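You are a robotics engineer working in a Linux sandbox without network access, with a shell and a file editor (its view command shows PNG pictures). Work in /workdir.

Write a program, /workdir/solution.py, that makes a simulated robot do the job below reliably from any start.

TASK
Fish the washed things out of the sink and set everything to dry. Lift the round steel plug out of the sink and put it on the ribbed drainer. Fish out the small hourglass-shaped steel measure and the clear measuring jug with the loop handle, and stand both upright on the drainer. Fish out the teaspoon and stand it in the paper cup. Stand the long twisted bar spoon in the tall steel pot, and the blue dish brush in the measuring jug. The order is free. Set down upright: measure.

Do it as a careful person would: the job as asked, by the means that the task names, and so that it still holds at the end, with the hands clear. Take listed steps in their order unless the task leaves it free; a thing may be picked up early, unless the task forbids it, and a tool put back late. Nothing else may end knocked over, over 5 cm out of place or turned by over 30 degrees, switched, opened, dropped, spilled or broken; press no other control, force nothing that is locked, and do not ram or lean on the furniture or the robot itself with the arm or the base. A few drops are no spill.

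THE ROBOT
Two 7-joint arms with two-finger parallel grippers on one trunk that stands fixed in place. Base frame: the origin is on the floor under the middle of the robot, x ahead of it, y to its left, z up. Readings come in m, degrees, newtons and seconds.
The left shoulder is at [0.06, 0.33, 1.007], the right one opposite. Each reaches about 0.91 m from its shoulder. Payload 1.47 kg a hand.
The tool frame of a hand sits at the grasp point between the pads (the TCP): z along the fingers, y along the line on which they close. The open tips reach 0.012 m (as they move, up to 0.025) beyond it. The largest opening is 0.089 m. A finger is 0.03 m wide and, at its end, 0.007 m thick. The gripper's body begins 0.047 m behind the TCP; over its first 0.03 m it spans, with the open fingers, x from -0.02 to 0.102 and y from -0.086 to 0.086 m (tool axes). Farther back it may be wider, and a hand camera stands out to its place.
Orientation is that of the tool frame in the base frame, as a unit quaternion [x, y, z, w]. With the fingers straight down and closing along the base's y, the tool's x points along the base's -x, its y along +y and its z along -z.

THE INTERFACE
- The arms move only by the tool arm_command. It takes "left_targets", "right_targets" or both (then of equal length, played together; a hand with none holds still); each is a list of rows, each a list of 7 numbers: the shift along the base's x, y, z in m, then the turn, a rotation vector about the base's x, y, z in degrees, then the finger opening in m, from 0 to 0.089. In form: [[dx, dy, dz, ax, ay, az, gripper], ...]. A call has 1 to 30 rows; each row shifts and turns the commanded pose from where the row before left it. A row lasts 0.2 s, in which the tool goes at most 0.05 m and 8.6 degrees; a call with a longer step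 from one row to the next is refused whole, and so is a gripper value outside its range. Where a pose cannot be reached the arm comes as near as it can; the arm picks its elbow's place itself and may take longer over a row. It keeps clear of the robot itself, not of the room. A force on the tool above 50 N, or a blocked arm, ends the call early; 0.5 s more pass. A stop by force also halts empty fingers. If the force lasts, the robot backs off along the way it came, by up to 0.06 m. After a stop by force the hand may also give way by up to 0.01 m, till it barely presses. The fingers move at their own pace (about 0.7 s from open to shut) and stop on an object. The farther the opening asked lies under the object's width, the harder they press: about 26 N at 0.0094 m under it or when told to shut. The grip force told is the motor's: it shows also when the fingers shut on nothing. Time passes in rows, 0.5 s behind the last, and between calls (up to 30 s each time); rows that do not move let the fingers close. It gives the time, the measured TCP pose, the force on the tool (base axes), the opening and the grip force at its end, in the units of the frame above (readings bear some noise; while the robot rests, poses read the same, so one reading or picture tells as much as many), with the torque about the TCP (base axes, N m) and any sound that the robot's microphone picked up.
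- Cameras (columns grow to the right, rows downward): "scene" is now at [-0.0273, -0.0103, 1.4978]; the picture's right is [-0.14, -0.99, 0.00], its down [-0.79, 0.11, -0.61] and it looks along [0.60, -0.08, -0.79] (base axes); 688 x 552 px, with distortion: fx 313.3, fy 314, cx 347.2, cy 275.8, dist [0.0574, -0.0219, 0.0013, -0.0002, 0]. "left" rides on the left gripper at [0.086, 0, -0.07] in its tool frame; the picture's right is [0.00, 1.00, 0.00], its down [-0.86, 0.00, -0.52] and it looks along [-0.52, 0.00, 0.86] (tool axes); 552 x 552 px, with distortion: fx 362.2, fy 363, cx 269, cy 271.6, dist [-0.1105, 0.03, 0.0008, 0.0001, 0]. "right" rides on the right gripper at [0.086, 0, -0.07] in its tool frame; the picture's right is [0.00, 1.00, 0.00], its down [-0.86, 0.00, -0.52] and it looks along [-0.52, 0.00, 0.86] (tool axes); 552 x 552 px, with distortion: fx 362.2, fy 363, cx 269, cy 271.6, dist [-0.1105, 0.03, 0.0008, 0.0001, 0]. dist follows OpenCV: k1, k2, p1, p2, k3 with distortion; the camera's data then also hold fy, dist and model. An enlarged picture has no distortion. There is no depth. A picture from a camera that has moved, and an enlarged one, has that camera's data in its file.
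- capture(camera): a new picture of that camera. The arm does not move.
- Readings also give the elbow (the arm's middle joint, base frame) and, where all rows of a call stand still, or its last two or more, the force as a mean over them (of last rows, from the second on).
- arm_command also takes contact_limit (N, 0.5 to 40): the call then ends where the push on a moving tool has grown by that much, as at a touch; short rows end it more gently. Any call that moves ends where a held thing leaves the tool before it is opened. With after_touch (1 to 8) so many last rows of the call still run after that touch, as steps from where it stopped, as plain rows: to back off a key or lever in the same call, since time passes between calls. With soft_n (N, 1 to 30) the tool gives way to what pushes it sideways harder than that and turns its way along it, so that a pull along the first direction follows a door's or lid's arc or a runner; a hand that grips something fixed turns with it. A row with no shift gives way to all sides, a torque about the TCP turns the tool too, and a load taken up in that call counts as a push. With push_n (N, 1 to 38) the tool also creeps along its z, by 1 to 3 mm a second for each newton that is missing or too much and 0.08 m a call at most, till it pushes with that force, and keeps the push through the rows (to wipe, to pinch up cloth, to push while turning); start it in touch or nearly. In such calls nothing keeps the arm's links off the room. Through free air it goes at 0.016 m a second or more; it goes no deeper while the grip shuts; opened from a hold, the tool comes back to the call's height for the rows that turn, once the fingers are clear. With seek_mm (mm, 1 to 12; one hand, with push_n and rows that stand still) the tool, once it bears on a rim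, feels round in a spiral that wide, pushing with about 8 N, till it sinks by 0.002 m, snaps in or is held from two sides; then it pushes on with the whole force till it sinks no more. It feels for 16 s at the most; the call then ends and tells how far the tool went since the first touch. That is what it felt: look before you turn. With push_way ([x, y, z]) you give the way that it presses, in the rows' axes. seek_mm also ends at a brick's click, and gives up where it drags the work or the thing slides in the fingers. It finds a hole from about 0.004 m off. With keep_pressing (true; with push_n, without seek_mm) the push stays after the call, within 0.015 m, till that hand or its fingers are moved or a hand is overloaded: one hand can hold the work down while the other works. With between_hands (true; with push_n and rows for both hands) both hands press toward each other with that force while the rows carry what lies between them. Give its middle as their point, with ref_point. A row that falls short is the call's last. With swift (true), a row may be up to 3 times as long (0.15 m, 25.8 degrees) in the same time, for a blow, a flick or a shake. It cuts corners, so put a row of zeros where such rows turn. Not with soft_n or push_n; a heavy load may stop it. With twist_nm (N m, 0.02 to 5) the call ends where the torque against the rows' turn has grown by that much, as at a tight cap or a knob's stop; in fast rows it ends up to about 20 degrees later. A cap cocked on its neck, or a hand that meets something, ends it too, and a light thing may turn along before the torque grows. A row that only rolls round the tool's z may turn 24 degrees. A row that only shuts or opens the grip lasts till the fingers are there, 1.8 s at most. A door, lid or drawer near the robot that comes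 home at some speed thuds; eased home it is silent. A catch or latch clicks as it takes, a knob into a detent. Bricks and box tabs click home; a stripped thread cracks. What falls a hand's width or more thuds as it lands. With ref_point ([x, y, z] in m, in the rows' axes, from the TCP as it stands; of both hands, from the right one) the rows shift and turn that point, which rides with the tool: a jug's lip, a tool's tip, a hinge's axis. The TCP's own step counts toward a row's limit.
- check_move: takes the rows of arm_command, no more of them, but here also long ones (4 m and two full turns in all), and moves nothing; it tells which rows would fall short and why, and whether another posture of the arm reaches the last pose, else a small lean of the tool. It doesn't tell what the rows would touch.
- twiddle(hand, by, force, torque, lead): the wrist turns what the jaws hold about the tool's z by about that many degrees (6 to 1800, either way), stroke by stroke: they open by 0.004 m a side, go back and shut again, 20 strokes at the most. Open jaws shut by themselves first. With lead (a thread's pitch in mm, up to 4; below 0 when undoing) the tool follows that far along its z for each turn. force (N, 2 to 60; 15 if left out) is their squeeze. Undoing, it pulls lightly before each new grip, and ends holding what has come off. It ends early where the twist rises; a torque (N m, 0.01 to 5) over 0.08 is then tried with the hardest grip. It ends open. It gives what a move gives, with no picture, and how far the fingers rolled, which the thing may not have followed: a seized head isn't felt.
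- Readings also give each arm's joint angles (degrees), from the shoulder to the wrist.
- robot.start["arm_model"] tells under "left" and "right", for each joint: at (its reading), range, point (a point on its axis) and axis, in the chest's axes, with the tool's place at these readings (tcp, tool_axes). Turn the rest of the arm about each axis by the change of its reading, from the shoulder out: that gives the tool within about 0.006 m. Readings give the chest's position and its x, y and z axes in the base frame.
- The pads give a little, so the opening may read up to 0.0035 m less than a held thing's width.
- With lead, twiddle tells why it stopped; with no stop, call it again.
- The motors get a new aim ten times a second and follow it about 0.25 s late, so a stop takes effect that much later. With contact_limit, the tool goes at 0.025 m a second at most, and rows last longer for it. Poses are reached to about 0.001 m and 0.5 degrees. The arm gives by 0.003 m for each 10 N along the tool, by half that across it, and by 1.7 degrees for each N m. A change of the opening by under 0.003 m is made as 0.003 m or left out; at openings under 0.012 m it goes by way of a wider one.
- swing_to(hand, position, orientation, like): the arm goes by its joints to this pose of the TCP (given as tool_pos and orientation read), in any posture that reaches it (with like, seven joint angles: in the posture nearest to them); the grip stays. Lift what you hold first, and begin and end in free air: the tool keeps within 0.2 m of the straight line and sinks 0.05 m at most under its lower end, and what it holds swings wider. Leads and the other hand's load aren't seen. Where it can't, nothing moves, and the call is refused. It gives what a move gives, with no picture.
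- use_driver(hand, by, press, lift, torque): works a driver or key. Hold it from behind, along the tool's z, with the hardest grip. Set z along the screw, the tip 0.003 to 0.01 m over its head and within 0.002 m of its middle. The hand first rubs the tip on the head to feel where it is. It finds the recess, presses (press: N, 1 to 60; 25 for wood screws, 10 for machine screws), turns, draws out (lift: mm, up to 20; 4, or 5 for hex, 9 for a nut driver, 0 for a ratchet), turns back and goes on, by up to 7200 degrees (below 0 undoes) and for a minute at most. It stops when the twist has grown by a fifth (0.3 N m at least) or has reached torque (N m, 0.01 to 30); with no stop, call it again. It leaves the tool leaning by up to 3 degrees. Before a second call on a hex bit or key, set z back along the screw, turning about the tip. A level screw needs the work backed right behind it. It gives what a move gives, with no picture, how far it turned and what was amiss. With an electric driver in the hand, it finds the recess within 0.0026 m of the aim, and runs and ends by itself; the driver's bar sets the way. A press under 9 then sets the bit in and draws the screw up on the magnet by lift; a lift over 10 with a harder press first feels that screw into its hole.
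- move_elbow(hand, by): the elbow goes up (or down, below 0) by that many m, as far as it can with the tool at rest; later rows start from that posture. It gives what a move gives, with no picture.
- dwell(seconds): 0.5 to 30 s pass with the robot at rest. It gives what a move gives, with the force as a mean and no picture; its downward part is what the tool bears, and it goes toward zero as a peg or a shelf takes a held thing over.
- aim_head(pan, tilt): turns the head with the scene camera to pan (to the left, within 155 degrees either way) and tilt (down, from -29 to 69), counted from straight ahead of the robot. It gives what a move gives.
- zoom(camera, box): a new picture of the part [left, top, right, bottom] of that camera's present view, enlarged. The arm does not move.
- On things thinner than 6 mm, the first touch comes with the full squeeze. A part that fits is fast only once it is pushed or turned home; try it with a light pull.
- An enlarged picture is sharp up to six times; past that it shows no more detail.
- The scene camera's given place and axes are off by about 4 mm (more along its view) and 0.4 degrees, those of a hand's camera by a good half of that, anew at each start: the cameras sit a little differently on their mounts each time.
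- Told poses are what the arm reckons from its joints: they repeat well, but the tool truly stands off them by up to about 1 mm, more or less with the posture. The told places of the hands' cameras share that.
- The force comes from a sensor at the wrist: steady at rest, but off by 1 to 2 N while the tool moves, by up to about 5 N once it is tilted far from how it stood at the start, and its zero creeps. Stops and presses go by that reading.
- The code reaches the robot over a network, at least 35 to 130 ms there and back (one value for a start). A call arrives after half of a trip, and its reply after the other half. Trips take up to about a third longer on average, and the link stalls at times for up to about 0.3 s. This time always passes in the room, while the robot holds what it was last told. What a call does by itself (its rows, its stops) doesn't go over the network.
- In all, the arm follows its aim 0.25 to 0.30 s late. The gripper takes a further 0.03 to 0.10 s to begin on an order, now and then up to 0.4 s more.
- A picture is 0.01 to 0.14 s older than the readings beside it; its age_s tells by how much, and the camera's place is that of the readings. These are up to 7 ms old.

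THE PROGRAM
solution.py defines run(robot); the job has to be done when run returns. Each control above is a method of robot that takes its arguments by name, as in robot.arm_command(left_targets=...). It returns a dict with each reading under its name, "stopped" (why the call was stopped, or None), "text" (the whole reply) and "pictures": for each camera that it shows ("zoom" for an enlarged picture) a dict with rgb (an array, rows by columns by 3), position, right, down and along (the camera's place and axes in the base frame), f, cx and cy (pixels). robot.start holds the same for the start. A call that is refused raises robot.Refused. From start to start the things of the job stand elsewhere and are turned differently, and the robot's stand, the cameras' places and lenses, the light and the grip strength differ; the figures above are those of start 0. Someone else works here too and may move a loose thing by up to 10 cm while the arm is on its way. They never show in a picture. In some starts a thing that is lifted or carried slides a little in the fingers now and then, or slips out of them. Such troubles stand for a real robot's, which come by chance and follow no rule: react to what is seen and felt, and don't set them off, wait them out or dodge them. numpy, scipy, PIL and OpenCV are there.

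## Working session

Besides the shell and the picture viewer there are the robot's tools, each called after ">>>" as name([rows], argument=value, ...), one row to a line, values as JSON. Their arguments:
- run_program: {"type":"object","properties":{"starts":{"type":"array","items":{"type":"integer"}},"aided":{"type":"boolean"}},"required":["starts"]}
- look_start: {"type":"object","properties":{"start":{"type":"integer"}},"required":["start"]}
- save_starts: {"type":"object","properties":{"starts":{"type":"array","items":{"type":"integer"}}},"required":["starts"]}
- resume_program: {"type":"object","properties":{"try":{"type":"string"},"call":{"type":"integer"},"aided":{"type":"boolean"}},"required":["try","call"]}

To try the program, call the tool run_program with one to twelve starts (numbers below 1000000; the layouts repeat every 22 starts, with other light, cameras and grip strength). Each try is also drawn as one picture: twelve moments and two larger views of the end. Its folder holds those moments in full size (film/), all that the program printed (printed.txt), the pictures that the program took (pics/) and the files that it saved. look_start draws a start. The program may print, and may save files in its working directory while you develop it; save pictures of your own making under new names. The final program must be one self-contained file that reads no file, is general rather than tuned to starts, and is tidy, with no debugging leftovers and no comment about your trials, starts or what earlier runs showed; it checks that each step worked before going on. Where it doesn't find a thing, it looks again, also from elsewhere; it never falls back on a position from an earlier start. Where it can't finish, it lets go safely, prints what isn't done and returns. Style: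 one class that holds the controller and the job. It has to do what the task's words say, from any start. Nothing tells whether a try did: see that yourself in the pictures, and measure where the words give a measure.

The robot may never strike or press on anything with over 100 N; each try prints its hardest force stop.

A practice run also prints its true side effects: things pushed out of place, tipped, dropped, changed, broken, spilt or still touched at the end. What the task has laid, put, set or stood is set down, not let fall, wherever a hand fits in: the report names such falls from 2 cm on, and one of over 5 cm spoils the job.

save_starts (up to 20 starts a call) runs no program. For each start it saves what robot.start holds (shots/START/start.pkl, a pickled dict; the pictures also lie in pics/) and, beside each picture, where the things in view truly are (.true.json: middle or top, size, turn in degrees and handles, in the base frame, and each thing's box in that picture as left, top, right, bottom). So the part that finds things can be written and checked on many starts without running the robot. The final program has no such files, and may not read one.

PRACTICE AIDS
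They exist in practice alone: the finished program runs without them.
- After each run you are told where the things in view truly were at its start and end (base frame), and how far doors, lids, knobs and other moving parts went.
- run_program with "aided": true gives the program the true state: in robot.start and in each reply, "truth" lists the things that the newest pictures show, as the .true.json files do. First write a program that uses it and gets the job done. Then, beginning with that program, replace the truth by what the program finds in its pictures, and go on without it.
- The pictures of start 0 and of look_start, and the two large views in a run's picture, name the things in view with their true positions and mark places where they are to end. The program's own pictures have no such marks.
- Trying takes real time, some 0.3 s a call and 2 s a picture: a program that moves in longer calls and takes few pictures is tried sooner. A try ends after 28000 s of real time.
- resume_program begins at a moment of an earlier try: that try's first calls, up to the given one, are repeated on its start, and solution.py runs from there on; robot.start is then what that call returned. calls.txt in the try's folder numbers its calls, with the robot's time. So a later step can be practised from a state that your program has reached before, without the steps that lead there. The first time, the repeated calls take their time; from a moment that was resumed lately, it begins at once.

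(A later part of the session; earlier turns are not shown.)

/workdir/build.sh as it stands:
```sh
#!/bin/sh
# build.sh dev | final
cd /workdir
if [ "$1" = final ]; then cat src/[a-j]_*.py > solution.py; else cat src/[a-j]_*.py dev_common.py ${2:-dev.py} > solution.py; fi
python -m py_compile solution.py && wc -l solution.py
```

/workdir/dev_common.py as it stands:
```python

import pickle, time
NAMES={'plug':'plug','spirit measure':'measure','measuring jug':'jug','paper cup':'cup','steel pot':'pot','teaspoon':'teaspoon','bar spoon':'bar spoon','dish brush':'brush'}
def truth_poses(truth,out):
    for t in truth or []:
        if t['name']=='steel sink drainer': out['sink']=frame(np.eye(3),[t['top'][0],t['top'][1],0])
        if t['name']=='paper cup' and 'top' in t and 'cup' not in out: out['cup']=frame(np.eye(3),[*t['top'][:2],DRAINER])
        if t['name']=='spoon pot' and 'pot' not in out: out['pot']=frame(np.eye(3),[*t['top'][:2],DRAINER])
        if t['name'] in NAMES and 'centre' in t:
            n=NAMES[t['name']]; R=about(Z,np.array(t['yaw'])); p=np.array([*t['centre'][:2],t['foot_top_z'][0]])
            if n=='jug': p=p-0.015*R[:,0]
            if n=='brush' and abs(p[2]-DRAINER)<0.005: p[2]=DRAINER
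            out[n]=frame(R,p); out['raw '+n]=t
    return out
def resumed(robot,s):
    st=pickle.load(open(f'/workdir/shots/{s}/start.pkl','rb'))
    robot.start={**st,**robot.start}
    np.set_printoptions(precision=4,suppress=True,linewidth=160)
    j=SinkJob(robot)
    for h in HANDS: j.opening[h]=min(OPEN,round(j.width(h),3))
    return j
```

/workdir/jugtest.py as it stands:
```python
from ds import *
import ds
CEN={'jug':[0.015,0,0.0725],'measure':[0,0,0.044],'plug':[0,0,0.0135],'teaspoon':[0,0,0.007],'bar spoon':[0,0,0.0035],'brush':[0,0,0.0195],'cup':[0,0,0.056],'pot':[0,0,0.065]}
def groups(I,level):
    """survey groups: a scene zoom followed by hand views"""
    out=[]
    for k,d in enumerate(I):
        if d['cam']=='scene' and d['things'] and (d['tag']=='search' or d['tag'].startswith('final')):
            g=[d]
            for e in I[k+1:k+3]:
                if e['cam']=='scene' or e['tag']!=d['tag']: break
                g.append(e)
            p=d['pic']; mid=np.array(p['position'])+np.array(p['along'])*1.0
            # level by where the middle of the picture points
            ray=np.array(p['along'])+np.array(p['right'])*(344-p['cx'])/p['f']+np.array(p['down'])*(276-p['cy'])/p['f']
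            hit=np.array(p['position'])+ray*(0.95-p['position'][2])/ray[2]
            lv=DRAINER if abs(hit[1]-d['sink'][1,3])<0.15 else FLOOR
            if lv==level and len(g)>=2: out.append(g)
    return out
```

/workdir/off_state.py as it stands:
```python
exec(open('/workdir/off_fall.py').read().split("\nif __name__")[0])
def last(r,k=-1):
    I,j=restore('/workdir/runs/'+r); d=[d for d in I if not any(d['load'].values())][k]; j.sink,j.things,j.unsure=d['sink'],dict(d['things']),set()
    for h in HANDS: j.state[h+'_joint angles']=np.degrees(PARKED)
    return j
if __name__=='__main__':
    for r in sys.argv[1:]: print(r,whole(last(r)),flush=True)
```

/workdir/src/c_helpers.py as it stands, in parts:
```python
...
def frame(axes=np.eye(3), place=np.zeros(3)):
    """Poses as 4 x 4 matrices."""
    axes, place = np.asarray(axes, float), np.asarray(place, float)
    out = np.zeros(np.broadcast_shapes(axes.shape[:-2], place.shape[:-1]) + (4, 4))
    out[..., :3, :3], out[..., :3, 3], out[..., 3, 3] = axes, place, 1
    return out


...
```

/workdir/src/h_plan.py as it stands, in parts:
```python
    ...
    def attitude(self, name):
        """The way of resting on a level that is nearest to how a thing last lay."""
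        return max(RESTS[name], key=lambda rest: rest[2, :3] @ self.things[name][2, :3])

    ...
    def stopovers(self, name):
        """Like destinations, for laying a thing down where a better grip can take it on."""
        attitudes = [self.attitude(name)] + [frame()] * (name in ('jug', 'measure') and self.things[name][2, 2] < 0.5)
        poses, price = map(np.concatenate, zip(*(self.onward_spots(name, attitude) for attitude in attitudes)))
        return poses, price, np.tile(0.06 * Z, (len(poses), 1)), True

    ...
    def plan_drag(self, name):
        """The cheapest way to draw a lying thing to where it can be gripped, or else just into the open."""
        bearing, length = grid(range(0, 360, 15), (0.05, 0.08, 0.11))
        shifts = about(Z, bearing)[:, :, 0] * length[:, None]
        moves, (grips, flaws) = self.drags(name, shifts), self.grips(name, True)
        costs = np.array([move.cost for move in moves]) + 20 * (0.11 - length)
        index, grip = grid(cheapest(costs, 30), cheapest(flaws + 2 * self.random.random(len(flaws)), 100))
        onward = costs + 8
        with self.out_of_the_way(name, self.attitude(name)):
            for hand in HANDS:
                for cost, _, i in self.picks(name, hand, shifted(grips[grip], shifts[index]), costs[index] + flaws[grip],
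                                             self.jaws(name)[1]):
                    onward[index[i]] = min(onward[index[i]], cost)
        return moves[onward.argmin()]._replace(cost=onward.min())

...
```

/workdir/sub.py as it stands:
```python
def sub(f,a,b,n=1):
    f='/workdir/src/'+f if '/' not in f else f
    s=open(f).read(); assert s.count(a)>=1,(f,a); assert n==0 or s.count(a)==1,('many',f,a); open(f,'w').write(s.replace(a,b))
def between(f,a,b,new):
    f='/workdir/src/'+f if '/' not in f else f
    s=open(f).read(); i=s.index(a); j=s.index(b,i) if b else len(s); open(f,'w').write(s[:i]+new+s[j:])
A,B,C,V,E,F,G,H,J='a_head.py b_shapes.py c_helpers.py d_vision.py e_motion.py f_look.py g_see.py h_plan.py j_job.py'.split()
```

```bash
cd /workdir; cat > /tmp/ed.py <<'E'
exec(open('/workdir/sub.py').read())
sub(H,"""        attitudes = [self.attitude(name)] + [frame()] * (name in ('jug', 'measure') and self.things[name][2, 2] < 0.5)
""","""        tipped = name in ('jug', 'measure') and self.things[name][2, 2] < 0.5
        attitudes = [self.attitude(name)] + ([frame()] if tipped else [])
""")
E
python /tmp/ed.py; ./build.sh final; (python off_state.py 019_start57 019_start58 > /tmp/a.txt 2>&1; python off_fall.py p 44 45 46 47 48 49 >> /tmp/a.txt 2>&1) & timeout 570 python off_plan.py 5 6 7 8 9 10 11 12 13 14 15 16 17 18 19 20 21 > /tmp/b.txt 2>&1; wait; cat /tmp/a.txt /tmp/b.txt | sed 's/ [0-9]*s\( \|$\)/\1/g; s/\/[0-9.]* t[0-9]*>[0-9]*//g'
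```

```text
1617 solution.py
019_start57 jug:r DRAG 12.9 [-0.055 -0.095] | jug:r*D 11.6 | jug:r 1.5 | brus:l 1.1
019_start58 jug:r DRAG 10.5 [-0.106 -0.028] | jug:r DRAG 9.1 [-0.028 -0.106] | jug:r*B 8.2 | jug:l 3.1 | brus:l 0.9 | teas:r*B 11.7 | teas:r 2.6
44 jug:r 3.1 | teas:l 3.4 | bar :l 1.4 | meas:l*D 4.9 | meas:l 0.5 | brus:l*D 4.3 | brus:l 0.6
45 bar :l 0.0 | jug:r 5.1 | plug:l 2.8 | brus:r 3.7 | teas:r DRAG 8.7 [-0.078 -0.078] | teas:r 2.3
46 jug:l 0.8 | plug:l 0.4 | teas:r 2.3 | brus:l 2.8 | bar :r 0.1 | meas:l 6.0
47 jug:l 4.0 | plug:r 3.4 | bar :l 0.2 | brus:r*B 7.8 | brus:l 0.7 | teas:r*B 7.0 | teas:l 2.7
48 bar :l 0.9 | teas:l 3.7 | meas:r*B 3.7 | meas:r 2.0 | jug:l DRAG 17.6 [-0.028 -0.106] | jug:l DRAG 18.9 [0.   0.05] | jug:l DRAG 18.8 [-0.   -0.05] | jug:l DRAG 18.9 [0.   0.05] | FAIL ['jug']
49 plug:r 2.1 | bar :l 0.1 | meas:r*B 5.9 | meas:r 2.3 | teas:r*B 6.1 | teas:r 2.2
5 meas:r 1.0 | bar :l 0.1 | plug:r 1.2 | jug:r*B 6.0 | jug:l 2.5 | brus:l 0.3 | teas:r*B 6.0 | teas:r 2.2
6 jug:l 3.1 | meas:l 1.8 | plug:l 3.4 | teas:l 2.8 | brus:l 0.2 | bar :r 0.9
7 plug:l 0.5 | teas:r 2.2 | bar :r 1.1 | jug:r*B 5.2 | jug:l 2.1 | brus:l 0.2 | meas:l 5.1
8 jug:l 2.4 | meas:l 1.0 | brus:l 0.4 | plug:r 2.4 | bar :r 0.4 | teas:l*D 6.3 | teas:l 2.2
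9 jug:r 1.8 | meas:r 4.0 | plug:r 2.2 | teas:r 4.0 | brus:l 0.4 | bar :r 0.1
10 jug:l 2.0 | plug:l 4.9 | brus:l 0.7 | bar :l 0.1 | meas:r 2.5 | teas:r*B 6.2 | teas:l 2.9
11 meas:l 1.4 | teas:r 4.2 | bar :r 2.4 | plug:l 4.3 | jug:r*B 7.5 | jug:l 4.5 | brus:l 0.4
12 meas:r 0.8 | plug:l 0.9 | teas:r 2.2 | bar :r 0.1 | jug:r 3.6 | brus:l 2.5
13 jug:r 4.2 | meas:l 0.2 | plug:r 3.6 | brus:l 1.6 | bar :l 0.0 | teas:r*B 8.6 | teas:l 2.7
14 jug:l 1.7 | meas:l 2.5 | plug:r 4.4 | brus:l 0.9 | bar :l 0.8 | teas:r*B 8.8 | teas:r 2.6
15 jug:r 3.0 | meas:r 2.9 | teas:r 3.9 | brus:l 0.6 | bar :l 0.7 | plug:r*B 8.3 | plug:l 4.3
16 meas:r 1.5 | bar :l 0.7 | plug:r 3.8 | jug:r*B 5.8 | jug:l 2.2 | brus:l 0.4 | teas:r*B 8.9 | teas:r 2.7
17 jug:r 3.2 | meas:r 1.7 | plug:r 3.3 | brus:l 0.4 | bar :l 0.4 | teas:r DRAG 9.2 [0.11 0.  ] | teas:r 3.9
18 meas:l 0.3 | plug:r 2.8 | bar :r 1.6 | jug:r 2.8 | brus:l 0.4 | teas:r DRAG 9.9 [ 0.078 -0.078] | teas:r 5.3
19 jug:r 1.4 | meas:l 1.5 | brus:l 1.9 | plug:l 3.3 | bar :l 1.1 | teas:r 5.2
20 jug:r 2.6 | meas:l 3.5 | plug:r 2.7 | brus:l 0.7 | bar :l 0.1 | teas:r 5.4
21 jug:r 3.1 | meas:l 0.4 | teas:r 3.8 | brus:l 0.5 | bar :r 2.0 | plug:r 2.3
```

```bash
cd /workdir; python - <<'E'
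exec(open('/workdir/sub.py').read())
sub(H,"onward = costs + 8","onward = costs + 15")
E
python off_fall.py p 48 | cut -c1-300; ./build.sh dev
```

```text
48 bar :l 0.9/0.3 t18>131 4s | teas:l 3.7/2.7 t4>70 5s | meas:r*B 3.7/2.0 t15>15 47s | meas:r 2.0/1.9 t15>73 6s | jug:l DRAG 24.6 [-0.028 -0.106] | jug:l DRAG 25.9 [0.   0.05] | jug:l DRAG 25.8 [-0.   -0.05] | jug:l DRAG 25.9 [0.   0.05] | FAIL ['jug']
1708 solution.py
```

>>> run_program(starts=[59,60,61,62,63,64,65,66,67,68,69,70], aided=true)

```text
start 59: the program ran to its end; ended at 335 s after 224 calls; force stops 0; side effects: none; picture: runs/020_start59/film.png
truly, at the start (base frame, m): plug middle [0.627, -0.301, 0.63], turned -134.0 degrees; steel sink drainer top [0.631, 0.22, 0.895], turned -90.0 degrees; spirit measure middle [0.723, -0.33, 0.661], turned 70.0 degrees; bar spoon middle [0.414, 0.204, 0.899], turned -92.0 degrees; spoon pot top [0.627, 0.228, 0.899], turned -50.0 degrees; teaspoon middle [0.472, -0.214, 0.624], turned -137.0 degrees; measuring jug middle [0.7, -0.452, 0.689], turned 177.0 degrees; dish brush middle [0.689, 0.413, 0.915], turned -4.0 degrees; jug top [0.714, -0.453, 0.621], turned 177.0 degrees; paper cup middle [0.501, 0.231, 0.951], turned -95.0 degrees; steel pot middle [0.627, 0.228, 0.96], turned -50.0 degrees
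truly, at the end (base frame, m): plug middle [0.457, 0.371, 0.908], turned -166.0 degrees; spirit measure middle [0.505, 0.07, 0.939], turned 40.0 degrees; bar spoon middle [0.624, 0.264, 1.027], turned -98.0 degrees; teaspoon middle [0.505, 0.244, 0.963], turned -124.0 degrees; paper cup top [0.501, 0.231, 0.9], turned -95.0 degrees; measuring jug middle [0.668, 0.086, 0.967], turned -141.0 degrees; dish brush middle [0.645, 0.079, 1.012], turned 31.0 degrees; jug top [0.679, 0.095, 0.899], turned -141.0 degrees
truly, parts that move: steel sink hot tap head turns from 0 (shut) to 85 (open) degrees: 0 at the start, 0 to 0 on the way, 0 at the end
69s !! slid jug 12 [-7  1  5] tilt 2/1
79s !! slid jug 10 [-1  4  1] tilt 2/2
230s !! slid bar spoon 9 [ 2  0 -1] tilt 76/74
everything is set to dry
335s S jug:er mea:er tea:er bru:el bar:el plu:sr plu:el real 980

start 60: the program ran to its end; ended at 541 s after 338 calls; force stops 0; side effects: none; picture: runs/020_start60/film.png
truly, at the start (base frame, m): plug middle [0.619, -0.283, 0.63], turned -105.0 degrees; steel sink drainer top [0.631, 0.22, 0.895], turned -90.0 degrees; spirit measure middle [0.617, -0.122, 0.661], turned 46.0 degrees; bar spoon middle [0.381, 0.195, 0.899], turned -88.0 degrees; spoon pot top [0.492, 0.135, 0.899], turned -152.0 degrees; teaspoon middle [0.499, -0.326, 0.624], turned -44.0 degrees; paper cup top [0.724, 0.167, 0.9], turned -10.0 degrees; measuring jug middle [0.755, -0.373, 0.689], turned 95.0 degrees; dish brush middle [0.591, 0.388, 0.915], turned 50.0 degrees; jug top [0.756, -0.388, 0.621], turned 95.0 degrees; steel pot middle [0.492, 0.135, 0.96], turned -152.0 degrees; paper cup middle [0.724, 0.167, 0.951], turned -10.0 degrees
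truly, at the end (base frame, m): plug middle [0.455, 0.272, 0.908], turned 36.0 degrees; steel sink drainer top [0.631, 0.22, 0.895], turned -90.0 degrees; spirit measure middle [0.634, 0.043, 0.939], turned 54.0 degrees; bar spoon middle [0.477, 0.103, 1.026], turned 63.0 degrees; teaspoon middle [0.729, 0.185, 0.961], turned -115.0 degrees; paper cup top [0.729, 0.175, 0.9], turned -11.0 degrees; measuring jug middle [0.745, 0.314, 0.967], turned -152.0 degrees; dish brush middle [0.788, 0.328, 1.013], turned -170.0 degrees; jug top [0.758, 0.321, 0.899], turned -152.0 degrees
truly, parts that move: steel sink hot tap head turns from 0 (shut) to 85 (open) degrees: 0 at the start, 0 to 0 on the way, 0 at the end
85s !! setback reach bar spoon : the grip missed the bar spoon
127s !! setback reach bar spoon : the grip missed the bar spoon
162s !! MOVED bar spoon in reach bar spoon [0.381, 0.195, 0.899] -88.0 0 -> [0.389, 0.162, 0.899] -88.0 0
162s !! MOVED bar spoon in reach bar spoon [0.389, 0.162, 0.899] -88.0 0 -> [0.392, 0.149, 0.899] -88.0 0
170s !! setback reach bar spoon : the grip missed the bar spoon
276s !! setback put plug : the right arm fell short
279s !! setback put plug : the right arm fell short
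295s !! MOVED plug in reach jug [0.456, 0.269, 0.964] 37.0 4 -> [0.455, 0.272, 0.908] 36.0 0
369s !! setback put jug : the left arm fell short
378s !! MOVED jug in reach brush [0.744, 0.315, 1.021] -152.0 1 -> [0.745, 0.314, 0.967] -152.0 0
446s !! slid teaspoon 9 [ 0  0 -2] tilt 3/5
504s !! setback put teaspoon : the right arm stopped: stopped in row 8 (right hand): the held thing left the tool; the commanded pose is now the measured one
520s !! MOVED cup in search [0.724, 0.167, 0.951] -10.0 0 -> [0.729, 0.175, 0.951] -11.0 0
everything is set to dry
541s S mea:er bar:el S bar:el S bar:el S bar:el plu:er jug:sr jug:el bru:el tea:sr tea:er S real 1356

start 61: the program ran to its end; ended at 457 s after 266 calls; force stops 0; side effects: none; picture: runs/020_start61/film.png
truly, at the start (base frame, m): plug middle [0.529, -0.295, 0.63], turned -106.0 degrees; steel sink drainer top [0.531, 0.22, 0.895], turned -90.0 degrees; spirit measure middle [0.684, -0.163, 0.661], turned -58.0 degrees; bar spoon middle [0.302, 0.118, 0.899], turned 80.0 degrees; teaspoon middle [0.311, -0.368, 0.624], turned 78.0 degrees; measuring jug middle [0.677, -0.33, 0.689], turned -91.0 degrees; dish brush middle [0.63, 0.279, 0.915], turned -151.0 degrees; jug top [0.677, -0.315, 0.621], turned -91.0 degrees; paper cup middle [0.428, 0.026, 0.951], turned 80.0 degrees; steel pot middle [0.582, 0.017, 0.96], turned 28.0 degrees
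truly, at the end (base frame, m): plug middle [0.454, 0.144, 0.908], turned -78.0 degrees; steel sink drainer top [0.531, 0.22, 0.895], turned -90.0 degrees; spirit measure middle [0.681, 0.117, 0.939], turned -72.0 degrees; bar spoon middle [0.614, 0.001, 1.025], turned 150.0 degrees; teaspoon middle [0.425, 0.034, 0.963], turned -40.0 degrees; paper cup top [0.43, 0.025, 0.9], turned 81.0 degrees; measuring jug middle [0.448, 0.32, 0.967], turned -10.0 degrees; dish brush middle [0.434, 0.358, 1.018], turned -91.0 degrees; jug top [0.433, 0.323, 0.899], turned -10.0 degrees
truly, parts that move: steel sink cold tap head turns from 0 (shut) to 85 (open) degrees: 0 at the start, 0 to 0 on the way, 0 at the end; steel sink hot tap head turns from 0 (shut) to 85 (open) degrees: 0 at the start, 0 to 0 on the way, 0 at the end; top sink-end drawer unit drawer slides from 0 (shut) to 505 (open) mm: 0 at the start, 0 to 0 on the way, 0 at the end
76s !! slid jug 9 [-7 -3  5] tilt 2/4
78s !! slid jug 8 [-2  0  2] tilt 1/2
296s !! setback reach teaspoon : not where expected: teaspoon
425s !! setback put teaspoon : not where expected: brush, jug
everything is set to dry
457s S jug:er mea:er plu:er bru:el bar:el tea:dr S tea:dr S tea:er S real 1285

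start 62: the program ran to its end; ended at 456 s after 274 calls; force stops 0; side effects: none; picture: runs/020_start62/film.png
truly, at the start (base frame, m): plug middle [0.554, -0.285, 0.63], turned -71.0 degrees; steel sink drainer top [0.531, 0.22, 0.895], turned -90.0 degrees; spirit measure middle [0.439, -0.312, 0.661], turned 51.0 degrees; bar spoon middle [0.379, 0.143, 0.899], turned 136.0 degrees; spoon pot top [0.603, 0.038, 0.899], turned -155.0 degrees; teaspoon middle [0.388, -0.086, 0.624], turned -5.0 degrees; paper cup top [0.402, 0.366, 0.9], turned 152.0 degrees; measuring jug middle [0.486, -0.48, 0.689], turned -18.0 degrees; dish brush middle [0.569, 0.248, 0.915], turned 72.0 degrees; jug top [0.472, -0.476, 0.621], turned -18.0 degrees; paper cup middle [0.402, 0.366, 0.951], turned 152.0 degrees; steel pot middle [0.603, 0.038, 0.96], turned -155.0 degrees; steel sink hot tap head middle [0.796, -0.213, 1.073], turned to 0.0 degrees (shut 0.0, open 85.0)
truly, at the end (base frame, m): plug middle [0.358, 0.069, 0.908], turned -11.0 degrees; steel sink drainer top [0.531, 0.22, 0.895], turned -90.0 degrees; spirit measure middle [0.706, 0.195, 0.939], turned 141.0 degrees; bar spoon middle [0.634, 0.019, 1.025], turned 150.0 degrees; spoon pot top [0.603, 0.038, 0.899], turned -155.0 degrees; teaspoon middle [0.412, 0.374, 0.962], turned -150.0 degrees; paper cup top [0.403, 0.367, 0.9], turned 152.0 degrees; measuring jug middle [0.375, 0.208, 0.967], turned 119.0 degrees; dish brush middle [0.398, 0.22, 1.015], turned -119.0 degrees; jug top [0.382, 0.195, 0.899], turned 119.0 degrees; paper cup middle [0.403, 0.367, 0.951], turned 152.0 degrees
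truly, parts that move: steel sink hot tap head turns from 0 (shut) to 85 (open) degrees: 0 at the start, 0 to 0 on the way, 0 at the end; steel sink cold tap head turns from 0 (shut) to 85 (open) degrees: 0 at the start, 0 to 0 on the way, 0 at the end
250s !! setback reach teaspoon : not where expected: teaspoon
377s !! slid teaspoon 11 [ 8  1 -5] tilt 68/65
397s !! slid teaspoon 14 [-2 -1  2] tilt 4/4
404s !! slid teaspoon 11 [ 8  0 -2] tilt 68/66
418s !! setback put teaspoon : not where expected: teaspoon
everything is set to dry
456s S mea:el plu:er bar:er jug:er bru:el tea:dr S tea:dr S tea:er S real 1248

start 63: the program ran to its end; ended at 482 s after 314 calls; force stops 0; side effects: none; picture: runs/020_start63/film.png
truly, at the start (base frame, m): plug middle [0.586, -0.253, 0.63], turned 90.0 degrees; steel sink drainer top [0.581, 0.27, 0.895], turned -90.0 degrees; spirit measure middle [0.619, -0.071, 0.661], turned -179.0 degrees; bar spoon middle [0.471, 0.392, 0.899], turned -175.0 degrees; teaspoon middle [0.462, -0.272, 0.624], turned 64.0 degrees; paper cup top [0.569, 0.293, 0.9], turned -180.0 degrees; measuring jug middle [0.54, -0.435, 0.689], turned 179.0 degrees; dish brush middle [0.743, 0.419, 0.915], turned 110.0 degrees; jug top [0.554, -0.435, 0.621], turned 179.0 degrees; paper cup middle [0.569, 0.293, 0.951], turned -180.0 degrees; steel pot middle [0.619, 0.083, 0.96], turned -79.0 degrees
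truly, at the end (base frame, m): plug middle [0.756, 0.346, 0.908], turned 120.0 degrees; steel sink drainer top [0.581, 0.27, 0.895], turned -90.0 degrees; spirit measure middle [0.757, 0.196, 0.939], turned 61.0 degrees; bar spoon middle [0.655, 0.082, 1.026], turned -175.0 degrees; teaspoon middle [0.565, 0.299, 0.962], turned -76.0 degrees; paper cup top [0.569, 0.288, 0.9], turned 179.0 degrees; measuring jug middle [0.432, 0.182, 0.967], turned -90.0 degrees; dish brush middle [0.447, 0.162, 1.012], turned 139.0 degrees; jug top [0.432, 0.196, 0.899], turned -90.0 degrees
truly, parts that move: steel sink cold tap head turns from 0 (shut) to 85 (open) degrees: 0 at the start, 0 to 0 on the way, 0 at the end; spray bottle trigger turns from 0 (shut) to 20 (open) degrees: -0 at the start, -0 to -0 on the way, -0 at the end; steel sink hot tap head turns from 0 (shut) to 85 (open) degrees: 0 at the start, 0 to 0 on the way, 0 at the end
142s !! slid brush 16 [-7 -4  5] tilt 73/75
269s !! setback reach teaspoon : the right arm stopped: stopped in row 4 (right hand): the held thing left the tool; the commanded pose is now the measured one
337s !! slid teaspoon 10 [-1  0  2] tilt 5/6
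378s !! setback reach teaspoon : the left arm stopped: stopped in row 4 (left hand): the held thing left the tool; the commanded pose is now the measured one
427s !! setback reach teaspoon : the left arm fell short
452s !! setback put teaspoon : not where expected: teaspoon
everything is set to dry
482s S jug:er mea:el bru:el plu:el bar:el tea:er S tea:sr tea:el S tea:el S real 1357

start 64: the program ran to its end; ended at 523 s after 328 calls; force stops 0; side effects: none; picture: runs/020_start64/film.png
truly, at the start (base frame, m): plug middle [0.59, -0.284, 0.63], turned 45.0 degrees; steel sink drainer top [0.581, 0.22, 0.895], turned -90.0 degrees; spirit measure middle [0.421, -0.088, 0.661], turned 66.0 degrees; bar spoon middle [0.365, 0.157, 0.899], turned 84.0 degrees; teaspoon middle [0.462, -0.204, 0.624], turned 51.0 degrees; paper cup top [0.602, 0.233, 0.9], turned 173.0 degrees; measuring jug middle [0.522, -0.447, 0.689], turned 167.0 degrees; dish brush middle [0.533, 0.44, 0.915], turned 4.0 degrees; jug top [0.536, -0.451, 0.621], turned 167.0 degrees; steel pot middle [0.471, 0.018, 0.96], turned 64.0 degrees; paper cup middle [0.602, 0.233, 0.951], turned 173.0 degrees; steel sink hot tap head middle [0.846, -0.213, 1.073], turned to 0.0 degrees (shut 0.0, open 85.0)
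truly, at the end (base frame, m): plug middle [0.455, 0.193, 0.908], turned 104.0 degrees; steel sink drainer top [0.581, 0.22, 0.895], turned -90.0 degrees; spirit measure middle [0.758, 0.322, 0.939], turned -84.0 degrees; bar spoon middle [0.502, 0.001, 1.025], turned 149.0 degrees; teaspoon middle [0.613, 0.239, 0.962], turned -147.0 degrees; paper cup top [0.602, 0.234, 0.9], turned 173.0 degrees; measuring jug middle [0.693, 0.087, 0.967], turned -38.0 degrees; dish brush middle [0.662, 0.068, 1.008], turned 59.0 degrees; jug top [0.681, 0.096, 0.899], turned -38.0 degrees
truly, parts that move: steel sink hot tap head turns from 0 (shut) to 85 (open) degrees: 0 at the start, 0 to 0 on the way, 0 at the end; steel sink cold tap head turns from 0 (shut) to 85 (open) degrees: 0 at the start, 0 to 0 on the way, 0 at the end
58s !! slid jug 8 [1 2 1] tilt 1/1
190s !! slid brush 10 [-2 -5 -8] tilt 112/112
190s !! setback put brush : not where expected: jug
207s !! slid brush 9 [-1 -1  1] tilt 0/5
331s !! MOVED brush in reach brush [0.58, 0.398, 0.915] 1.0 0 -> [0.496, 0.396, 0.915] 1.0 0
331s !! setback reach brush : not where expected: brush
384s !! slid brush 9 [-3 -7 -2] tilt 111/112
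490s !! setback put teaspoon : not where expected: teaspoon
everything is set to dry
523s S jug:er mea:el plu:er bru:el S bru:el S bru:el bar:el tea:er S real 1396

start 65: the program ran to its end; ended at 336 s after 205 calls; force stops 0; side effects: none; picture: runs/020_start65/film.png
truly, at the start (base frame, m): plug middle [0.536, -0.303, 0.63], turned 90.0 degrees; steel sink drainer top [0.531, 0.22, 0.895], turned -90.0 degrees; spirit measure middle [0.464, -0.148, 0.661], turned 66.0 degrees; bar spoon middle [0.31, 0.15, 0.899], turned 90.0 degrees; teaspoon middle [0.662, -0.22, 0.624], turned 24.0 degrees; paper cup top [0.402, 0.359, 0.9], turned -13.0 degrees; measuring jug middle [0.389, -0.469, 0.689], turned -68.0 degrees; dish brush middle [0.632, 0.259, 0.915], turned 155.0 degrees; jug top [0.383, -0.456, 0.621], turned -68.0 degrees; steel pot middle [0.582, 0.092, 0.96], turned 158.0 degrees; paper cup middle [0.402, 0.359, 0.951], turned -13.0 degrees
truly, at the end (base frame, m): plug middle [0.356, 0.245, 0.908], turned 61.0 degrees; steel sink drainer top [0.531, 0.22, 0.895], turned -90.0 degrees; spirit measure middle [0.704, 0.372, 0.939], turned 95.0 degrees; bar spoon middle [0.547, 0.096, 1.026], turned -5.0 degrees; teaspoon middle [0.417, 0.369, 0.965], turned -151.0 degrees; paper cup top [0.401, 0.359, 0.9], turned -13.0 degrees; measuring jug middle [0.423, 0.132, 0.967], turned -121.0 degrees; dish brush middle [0.412, 0.117, 1.016], turned 60.0 degrees; jug top [0.43, 0.144, 0.899], turned -121.0 degrees; paper cup middle [0.401, 0.359, 0.951], turned -13.0 degrees
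truly, parts that move: steel sink cold tap head turns from 0 (shut) to 85 (open) degrees: 0 at the start, 0 to 0 on the way, 0 at the end; spray bottle trigger turns from 0 (shut) to 20 (open) degrees: -0 at the start, -0 to -0 on the way, -0 at the end
256s !! setback put bar spoon : not where expected: bar spoon
everything is set to dry
336s S jug:er mea:el tea:er bru:el bar:er S plu:er real 958

start 66: the program ran to its end; ended at 606 s after 410 calls; force stops 0; side effects: none; picture: runs/020_start66/film.png
truly, at the start (base frame, m): plug middle [0.636, -0.403, 0.63], turned 90.0 degrees; steel sink drainer top [0.631, 0.12, 0.895], turned -90.0 degrees; spirit measure middle [0.704, -0.3, 0.661], turned 36.0 degrees; bar spoon middle [0.381, 0.057, 0.899], turned 85.0 degrees; teaspoon middle [0.523, -0.261, 0.624], turned 9.0 degrees; measuring jug middle [0.583, -0.544, 0.689], turned 86.0 degrees; dish brush middle [0.681, 0.306, 0.915], turned 169.0 degrees; jug top [0.582, -0.559, 0.621], turned 86.0 degrees; steel pot middle [0.489, -0.03, 0.96], turned 105.0 degrees; paper cup middle [0.599, -0.03, 0.951], turned 91.0 degrees
truly, at the end (base frame, m): plug middle [0.454, 0.221, 0.908], turned -180.0 degrees; steel sink drainer top [0.631, 0.12, 0.895], turned -90.0 degrees; spirit measure middle [0.731, -0.029, 0.939], turned 36.0 degrees; bar spoon middle [0.379, 0.057, 0.899], turned 86.0 degrees; teaspoon middle [0.608, -0.022, 0.962], turned -151.0 degrees; measuring jug middle [0.594, 0.163, 0.967], turned -141.0 degrees; dish brush middle [0.63, 0.195, 1.013], turned -126.0 degrees; jug top [0.605, 0.172, 0.899], turned -141.0 degrees
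truly, parts that move: steel sink hot tap head turns from 0 (shut) to 85 (open) degrees: 0 at the start, 0 to 0 on the way, 0 at the end
56s !! slid jug 10 [-1  0 -3] tilt 1/1
212s !! setback reach bar spoon : the grip missed the bar spoon
260s !! setback reach bar spoon : the grip missed the bar spoon
302s !! setback reach bar spoon : the grip missed the bar spoon
345s !! setback reach bar spoon : the grip missed the bar spoon
394s !! setback reach bar spoon : the grip missed the bar spoon
442s !! setback reach bar spoon : the grip missed the bar spoon
491s !! setback reach bar spoon : the grip missed the bar spoon
not done: bar spoon
606s S jug:er mea:er plu:er bru:el bar:el S bar:er S bar:el S bar:el S bar:er S bar:er S bar:er S tea:sr tea:er real 1485

start 67: the program ran to its end; ended at 462 s after 266 calls; force stops 0; side effects: none; picture: runs/020_start67/film.png
truly, at the start (base frame, m): plug middle [0.586, -0.253, 0.63], turned 90.0 degrees; steel sink drainer top [0.581, 0.27, 0.895], turned -90.0 degrees; spirit measure middle [0.642, -0.171, 0.661], turned -58.0 degrees; bar spoon middle [0.381, 0.225, 0.899], turned 114.0 degrees; teaspoon middle [0.74, -0.211, 0.624], turned -100.0 degrees; paper cup top [0.541, 0.274, 0.9], turned 22.0 degrees; measuring jug middle [0.433, -0.301, 0.689], turned -146.0 degrees; dish brush middle [0.673, 0.22, 0.915], turned 95.0 degrees; jug top [0.445, -0.293, 0.621], turned -146.0 degrees; steel pot middle [0.574, 0.124, 0.96], turned 180.0 degrees; paper cup middle [0.541, 0.274, 0.951], turned 22.0 degrees
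truly, at the end (base frame, m): plug middle [0.731, 0.246, 0.908], turned 150.0 degrees; steel sink drainer top [0.581, 0.27, 0.895], turned -90.0 degrees; spirit measure middle [0.759, 0.422, 0.939], turned 2.0 degrees; bar spoon middle [0.606, 0.108, 1.025], turned 147.0 degrees; teaspoon middle [0.549, 0.278, 0.961], turned -151.0 degrees; paper cup top [0.541, 0.274, 0.9], turned 22.0 degrees; measuring jug middle [0.47, 0.402, 0.967], turned 149.0 degrees; dish brush middle [0.452, 0.381, 1.008], turned 32.0 degrees; jug top [0.483, 0.394, 0.899], turned 149.0 degrees
truly, parts that move: steel sink cold tap head turns from 0 (shut) to 85 (open) degrees: 0 at the start, 0 to 0 on the way, 0 at the end; spray bottle trigger turns from 0 (shut) to 20 (open) degrees: -0 at the start, -0 to -0 on the way, -0 at the end; steel sink hot tap head turns from 0 (shut) to 85 (open) degrees: 0 at the start, 0 to 0 on the way, 0 at the end
201s !! slid plug 11 [5 7 3] tilt 12/0
204s !! slid plug 12 [-1 -1  0] tilt 5/12
365s !! setback put teaspoon : the right arm stopped: stopped (right hand): the held thing left the tool; the commanded pose is now the measured one
everything is set to dry
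462s S jug:el mea:el bru:er plu:el bar:el tea:dr S tea:er S tea:er real 1235

start 68: the program ran to its end; ended at 323 s after 191 calls; force stops 0; side effects: none; picture: runs/020_start68/film.png
truly, at the start (base frame, m): plug middle [0.538, -0.195, 0.63], turned -94.0 degrees; steel sink drainer top [0.531, 0.32, 0.895], turned -90.0 degrees; spirit measure middle [0.579, -0.107, 0.661], turned -137.0 degrees; bar spoon middle [0.31, 0.25, 0.899], turned 90.0 degrees; teaspoon middle [0.376, -0.106, 0.624], turned 106.0 degrees; paper cup top [0.544, 0.274, 0.9], turned 89.0 degrees; measuring jug middle [0.444, -0.357, 0.689], turned -49.0 degrees; dish brush middle [0.67, 0.478, 0.915], turned 129.0 degrees; jug top [0.434, -0.346, 0.621], turned -49.0 degrees; steel pot middle [0.513, 0.124, 0.96], turned 59.0 degrees; paper cup middle [0.544, 0.274, 0.951], turned 89.0 degrees; steel sink hot tap head middle [0.796, -0.113, 1.073], turned to 0.0 degrees (shut 0.0, open 85.0); steel sink cold tap head middle [0.796, -0.293, 1.073], turned to 0.0 degrees (shut 0.0, open 85.0)
truly, at the end (base frame, m): plug middle [0.706, 0.271, 0.908], turned 56.0 degrees; steel sink drainer top [0.531, 0.32, 0.895], turned -90.0 degrees; spirit measure middle [0.707, 0.171, 0.939], turned 163.0 degrees; bar spoon middle [0.531, 0.093, 1.026], turned 119.0 degrees; teaspoon middle [0.548, 0.282, 0.961], turned -121.0 degrees; paper cup top [0.544, 0.274, 0.9], turned 89.0 degrees; measuring jug middle [0.444, 0.453, 0.967], turned 150.0 degrees; dish brush middle [0.443, 0.477, 1.017], turned -61.0 degrees; jug top [0.456, 0.446, 0.899], turned 150.0 degrees
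truly, parts that move: steel sink hot tap head turns from 0 (shut) to 85 (open) degrees: 0 at the start, 0 to 0 on the way, 0 at the end; steel sink cold tap head turns from 0 (shut) to 85 (open) degrees: 0 at the start, 0 to 0 on the way, 0 at the end
everything is set to dry
323s S jug:el mea:el plu:el tea:er bru:el bar:er real 961

start 69: the program ran to its end; ended at 835 s after 554 calls; force stops 0; side effects: none; picture: runs/020_start69/film.png
truly, at the start (base frame, m): plug middle [0.666, -0.131, 0.63], turned 94.0 degrees; steel sink drainer top [0.681, 0.37, 0.895], turned -90.0 degrees; spirit measure middle [0.754, -0.044, 0.661], turned 43.0 degrees; bar spoon middle [0.439, 0.349, 0.899], turned -92.0 degrees; spoon pot top [0.755, 0.186, 0.899], turned -78.0 degrees; teaspoon middle [0.673, 0.047, 0.624], turned 16.0 degrees; paper cup top [0.754, 0.348, 0.9], turned -175.0 degrees; measuring jug middle [0.83, -0.312, 0.69], turned -95.0 degrees; dish brush middle [0.78, 0.495, 0.915], turned 5.0 degrees; jug top [0.831, -0.298, 0.621], turned -95.0 degrees
truly, at the end (base frame, m): plug middle [0.681, 0.522, 0.908], turned -144.0 degrees; steel sink drainer top [0.681, 0.37, 0.895], turned -90.0 degrees; spirit measure middle [0.557, 0.447, 0.939], turned 35.0 degrees; bar spoon middle [0.774, 0.217, 1.026], turned -121.0 degrees; spoon pot top [0.755, 0.186, 0.899], turned -78.0 degrees; teaspoon middle [0.554, -0.082, 0.624], turned -173.0 degrees; paper cup top [0.754, 0.348, 0.9], turned -175.0 degrees; measuring jug middle [0.567, 0.235, 0.967], turned -41.0 degrees; dish brush middle [0.57, 0.216, 1.015], turned 120.0 degrees; jug top [0.556, 0.244, 0.899], turned -41.0 degrees
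truly, parts that move: steel sink hot tap head turns from 0 (shut) to 85 (open) degrees: 0 at the start, 0 to 0 on the way, 0 at the end; spray bottle trigger turns from 0 (shut) to 20 (open) degrees: -0 at the start, -0 to -0 on the way, -0 at the end
131s !! MOVED plug in reach plug [0.666, -0.131, 0.63] 94.0 0 -> [0.726, -0.138, 0.63] 95.0 0
131s !! setback reach plug : not where expected: plug
234s !! setback put bar spoon : the left arm stopped: stopped (left hand): the held thing left the tool; the commanded pose is now the measured one
374s !! slid plug 9 [-3 -2  1] tilt 0/5
480s !! setback reach teaspoon : the left arm stopped: stopped in row 5 (left hand): the held thing left the tool; the commanded pose is now the measured one
527s !! setback reach teaspoon : the left arm stopped: stopped in row 6 (left hand): the held thing left the tool; the commanded pose is now the measured one
589s !! setback put teaspoon : not where expected: plug
611s !! setback put teaspoon : not where expected: teaspoon
663s !! setback put teaspoon : not where expected: plug
686s !! setback put teaspoon : not where expected: teaspoon
722s !! setback reach teaspoon : not where expected: teaspoon
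773s !! setback put teaspoon : not where expected: plug
797s !! setback put teaspoon : not where expected: teaspoon
not done: teaspoon
835s S jug:er mea:el plu:el S bru:el bar:el S bar:el plu:sr plu:el tea:sr tea:el S tea:el S tea:el S tea:el S tea:el S tea:el S real 2111

start 70: the program ran to its end; ended at 364 s after 219 calls; force stops 0; side effects: none; picture: runs/020_start70/film.png
truly, at the start (base frame, m): plug middle [0.574, -0.241, 0.63], turned -92.0 degrees; steel sink drainer top [0.581, 0.27, 0.895], turned -90.0 degrees; spirit measure middle [0.751, -0.138, 0.661], turned -88.0 degrees; bar spoon middle [0.497, 0.235, 0.899], turned 158.0 degrees; teaspoon middle [0.667, -0.208, 0.624], turned -82.0 degrees; paper cup top [0.367, 0.432, 0.9], turned 90.0 degrees; measuring jug middle [0.496, -0.426, 0.689], turned -9.0 degrees; dish brush middle [0.547, 0.433, 0.915], turned -29.0 degrees; jug top [0.481, -0.424, 0.621], turned -9.0 degrees; paper cup middle [0.367, 0.432, 0.951], turned 90.0 degrees; steel pot middle [0.647, 0.109, 0.96], turned 86.0 degrees
truly, at the end (base frame, m): plug middle [0.754, 0.271, 0.908], turned -63.0 degrees; steel sink drainer top [0.581, 0.27, 0.895], turned -90.0 degrees; spirit measure middle [0.503, 0.37, 0.939], turned -59.0 degrees; bar spoon middle [0.665, 0.141, 1.025], turned -121.0 degrees; teaspoon middle [0.363, 0.447, 0.964], turned -92.0 degrees; paper cup top [0.367, 0.432, 0.9], turned 90.0 degrees; measuring jug middle [0.427, 0.16, 0.967], turned 120.0 degrees; dish brush middle [0.418, 0.121, 1.016], turned 60.0 degrees; jug top [0.435, 0.147, 0.899], turned 120.0 degrees; paper cup middle [0.367, 0.432, 0.951], turned 90.0 degrees
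truly, parts that move: spray bottle trigger turns from 0 (shut) to 20 (open) degrees: -0 at the start, -0 to -0 on the way, -0 at the end; steel sink hot tap head turns from 0 (shut) to 85 (open) degrees: 0 at the start, 0 to 0 on the way, 0 at the end
42s !! MOVED jug in reach jug [0.496, -0.426, 0.689] -9.0 0 -> [0.47, -0.38, 0.69] -8.0 1
42s !! setback reach jug : not where expected: jug
everything is set to dry
364s S jug:er S jug:er plu:el tea:er bru:el mea:er bar:el real 1029
```

```bash
cd /workdir && wc -l src/*.py && ls && ls runs | tail -30
```

```text
   55 src/a_head.py
   47 src/b_shapes.py
  134 src/c_helpers.py
  283 src/d_vision.py
  312 src/e_motion.py
   49 src/f_look.py
  207 src/g_see.py
  319 src/h_plan.py
  211 src/j_job.py
 1617 total
__pycache__
build.sh
chaos.py
dev.py
dev_base.py
dev_common.py
draw.py
drop.py
ds.py
e10.py
e11.py
e7.py
e9.py
fallen.py
handle_fit.py
jugtest.py
lst.py
mfit.py
mont.py
off_fall.py
off_plan.py
off_state.py
old
per.py
pics
restfit.py
runs
shots
solution.py
src
stand.py
stand_cases.pkl
start0
sub.py
v
vis.py
017_start29
017_start39
017_start40
018_start44
018_start45
018_start46
018_start47
018_start48
018_start49
018_start50
018_start51
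018_start52
019_start53
019_start54
019_start55
019_start56
019_start57
019_start58
020_start59
020_start60
020_start61
020_start62
020_start63
020_start64
020_start65
020_start66
020_start67
020_start68
020_start69
020_start70
```

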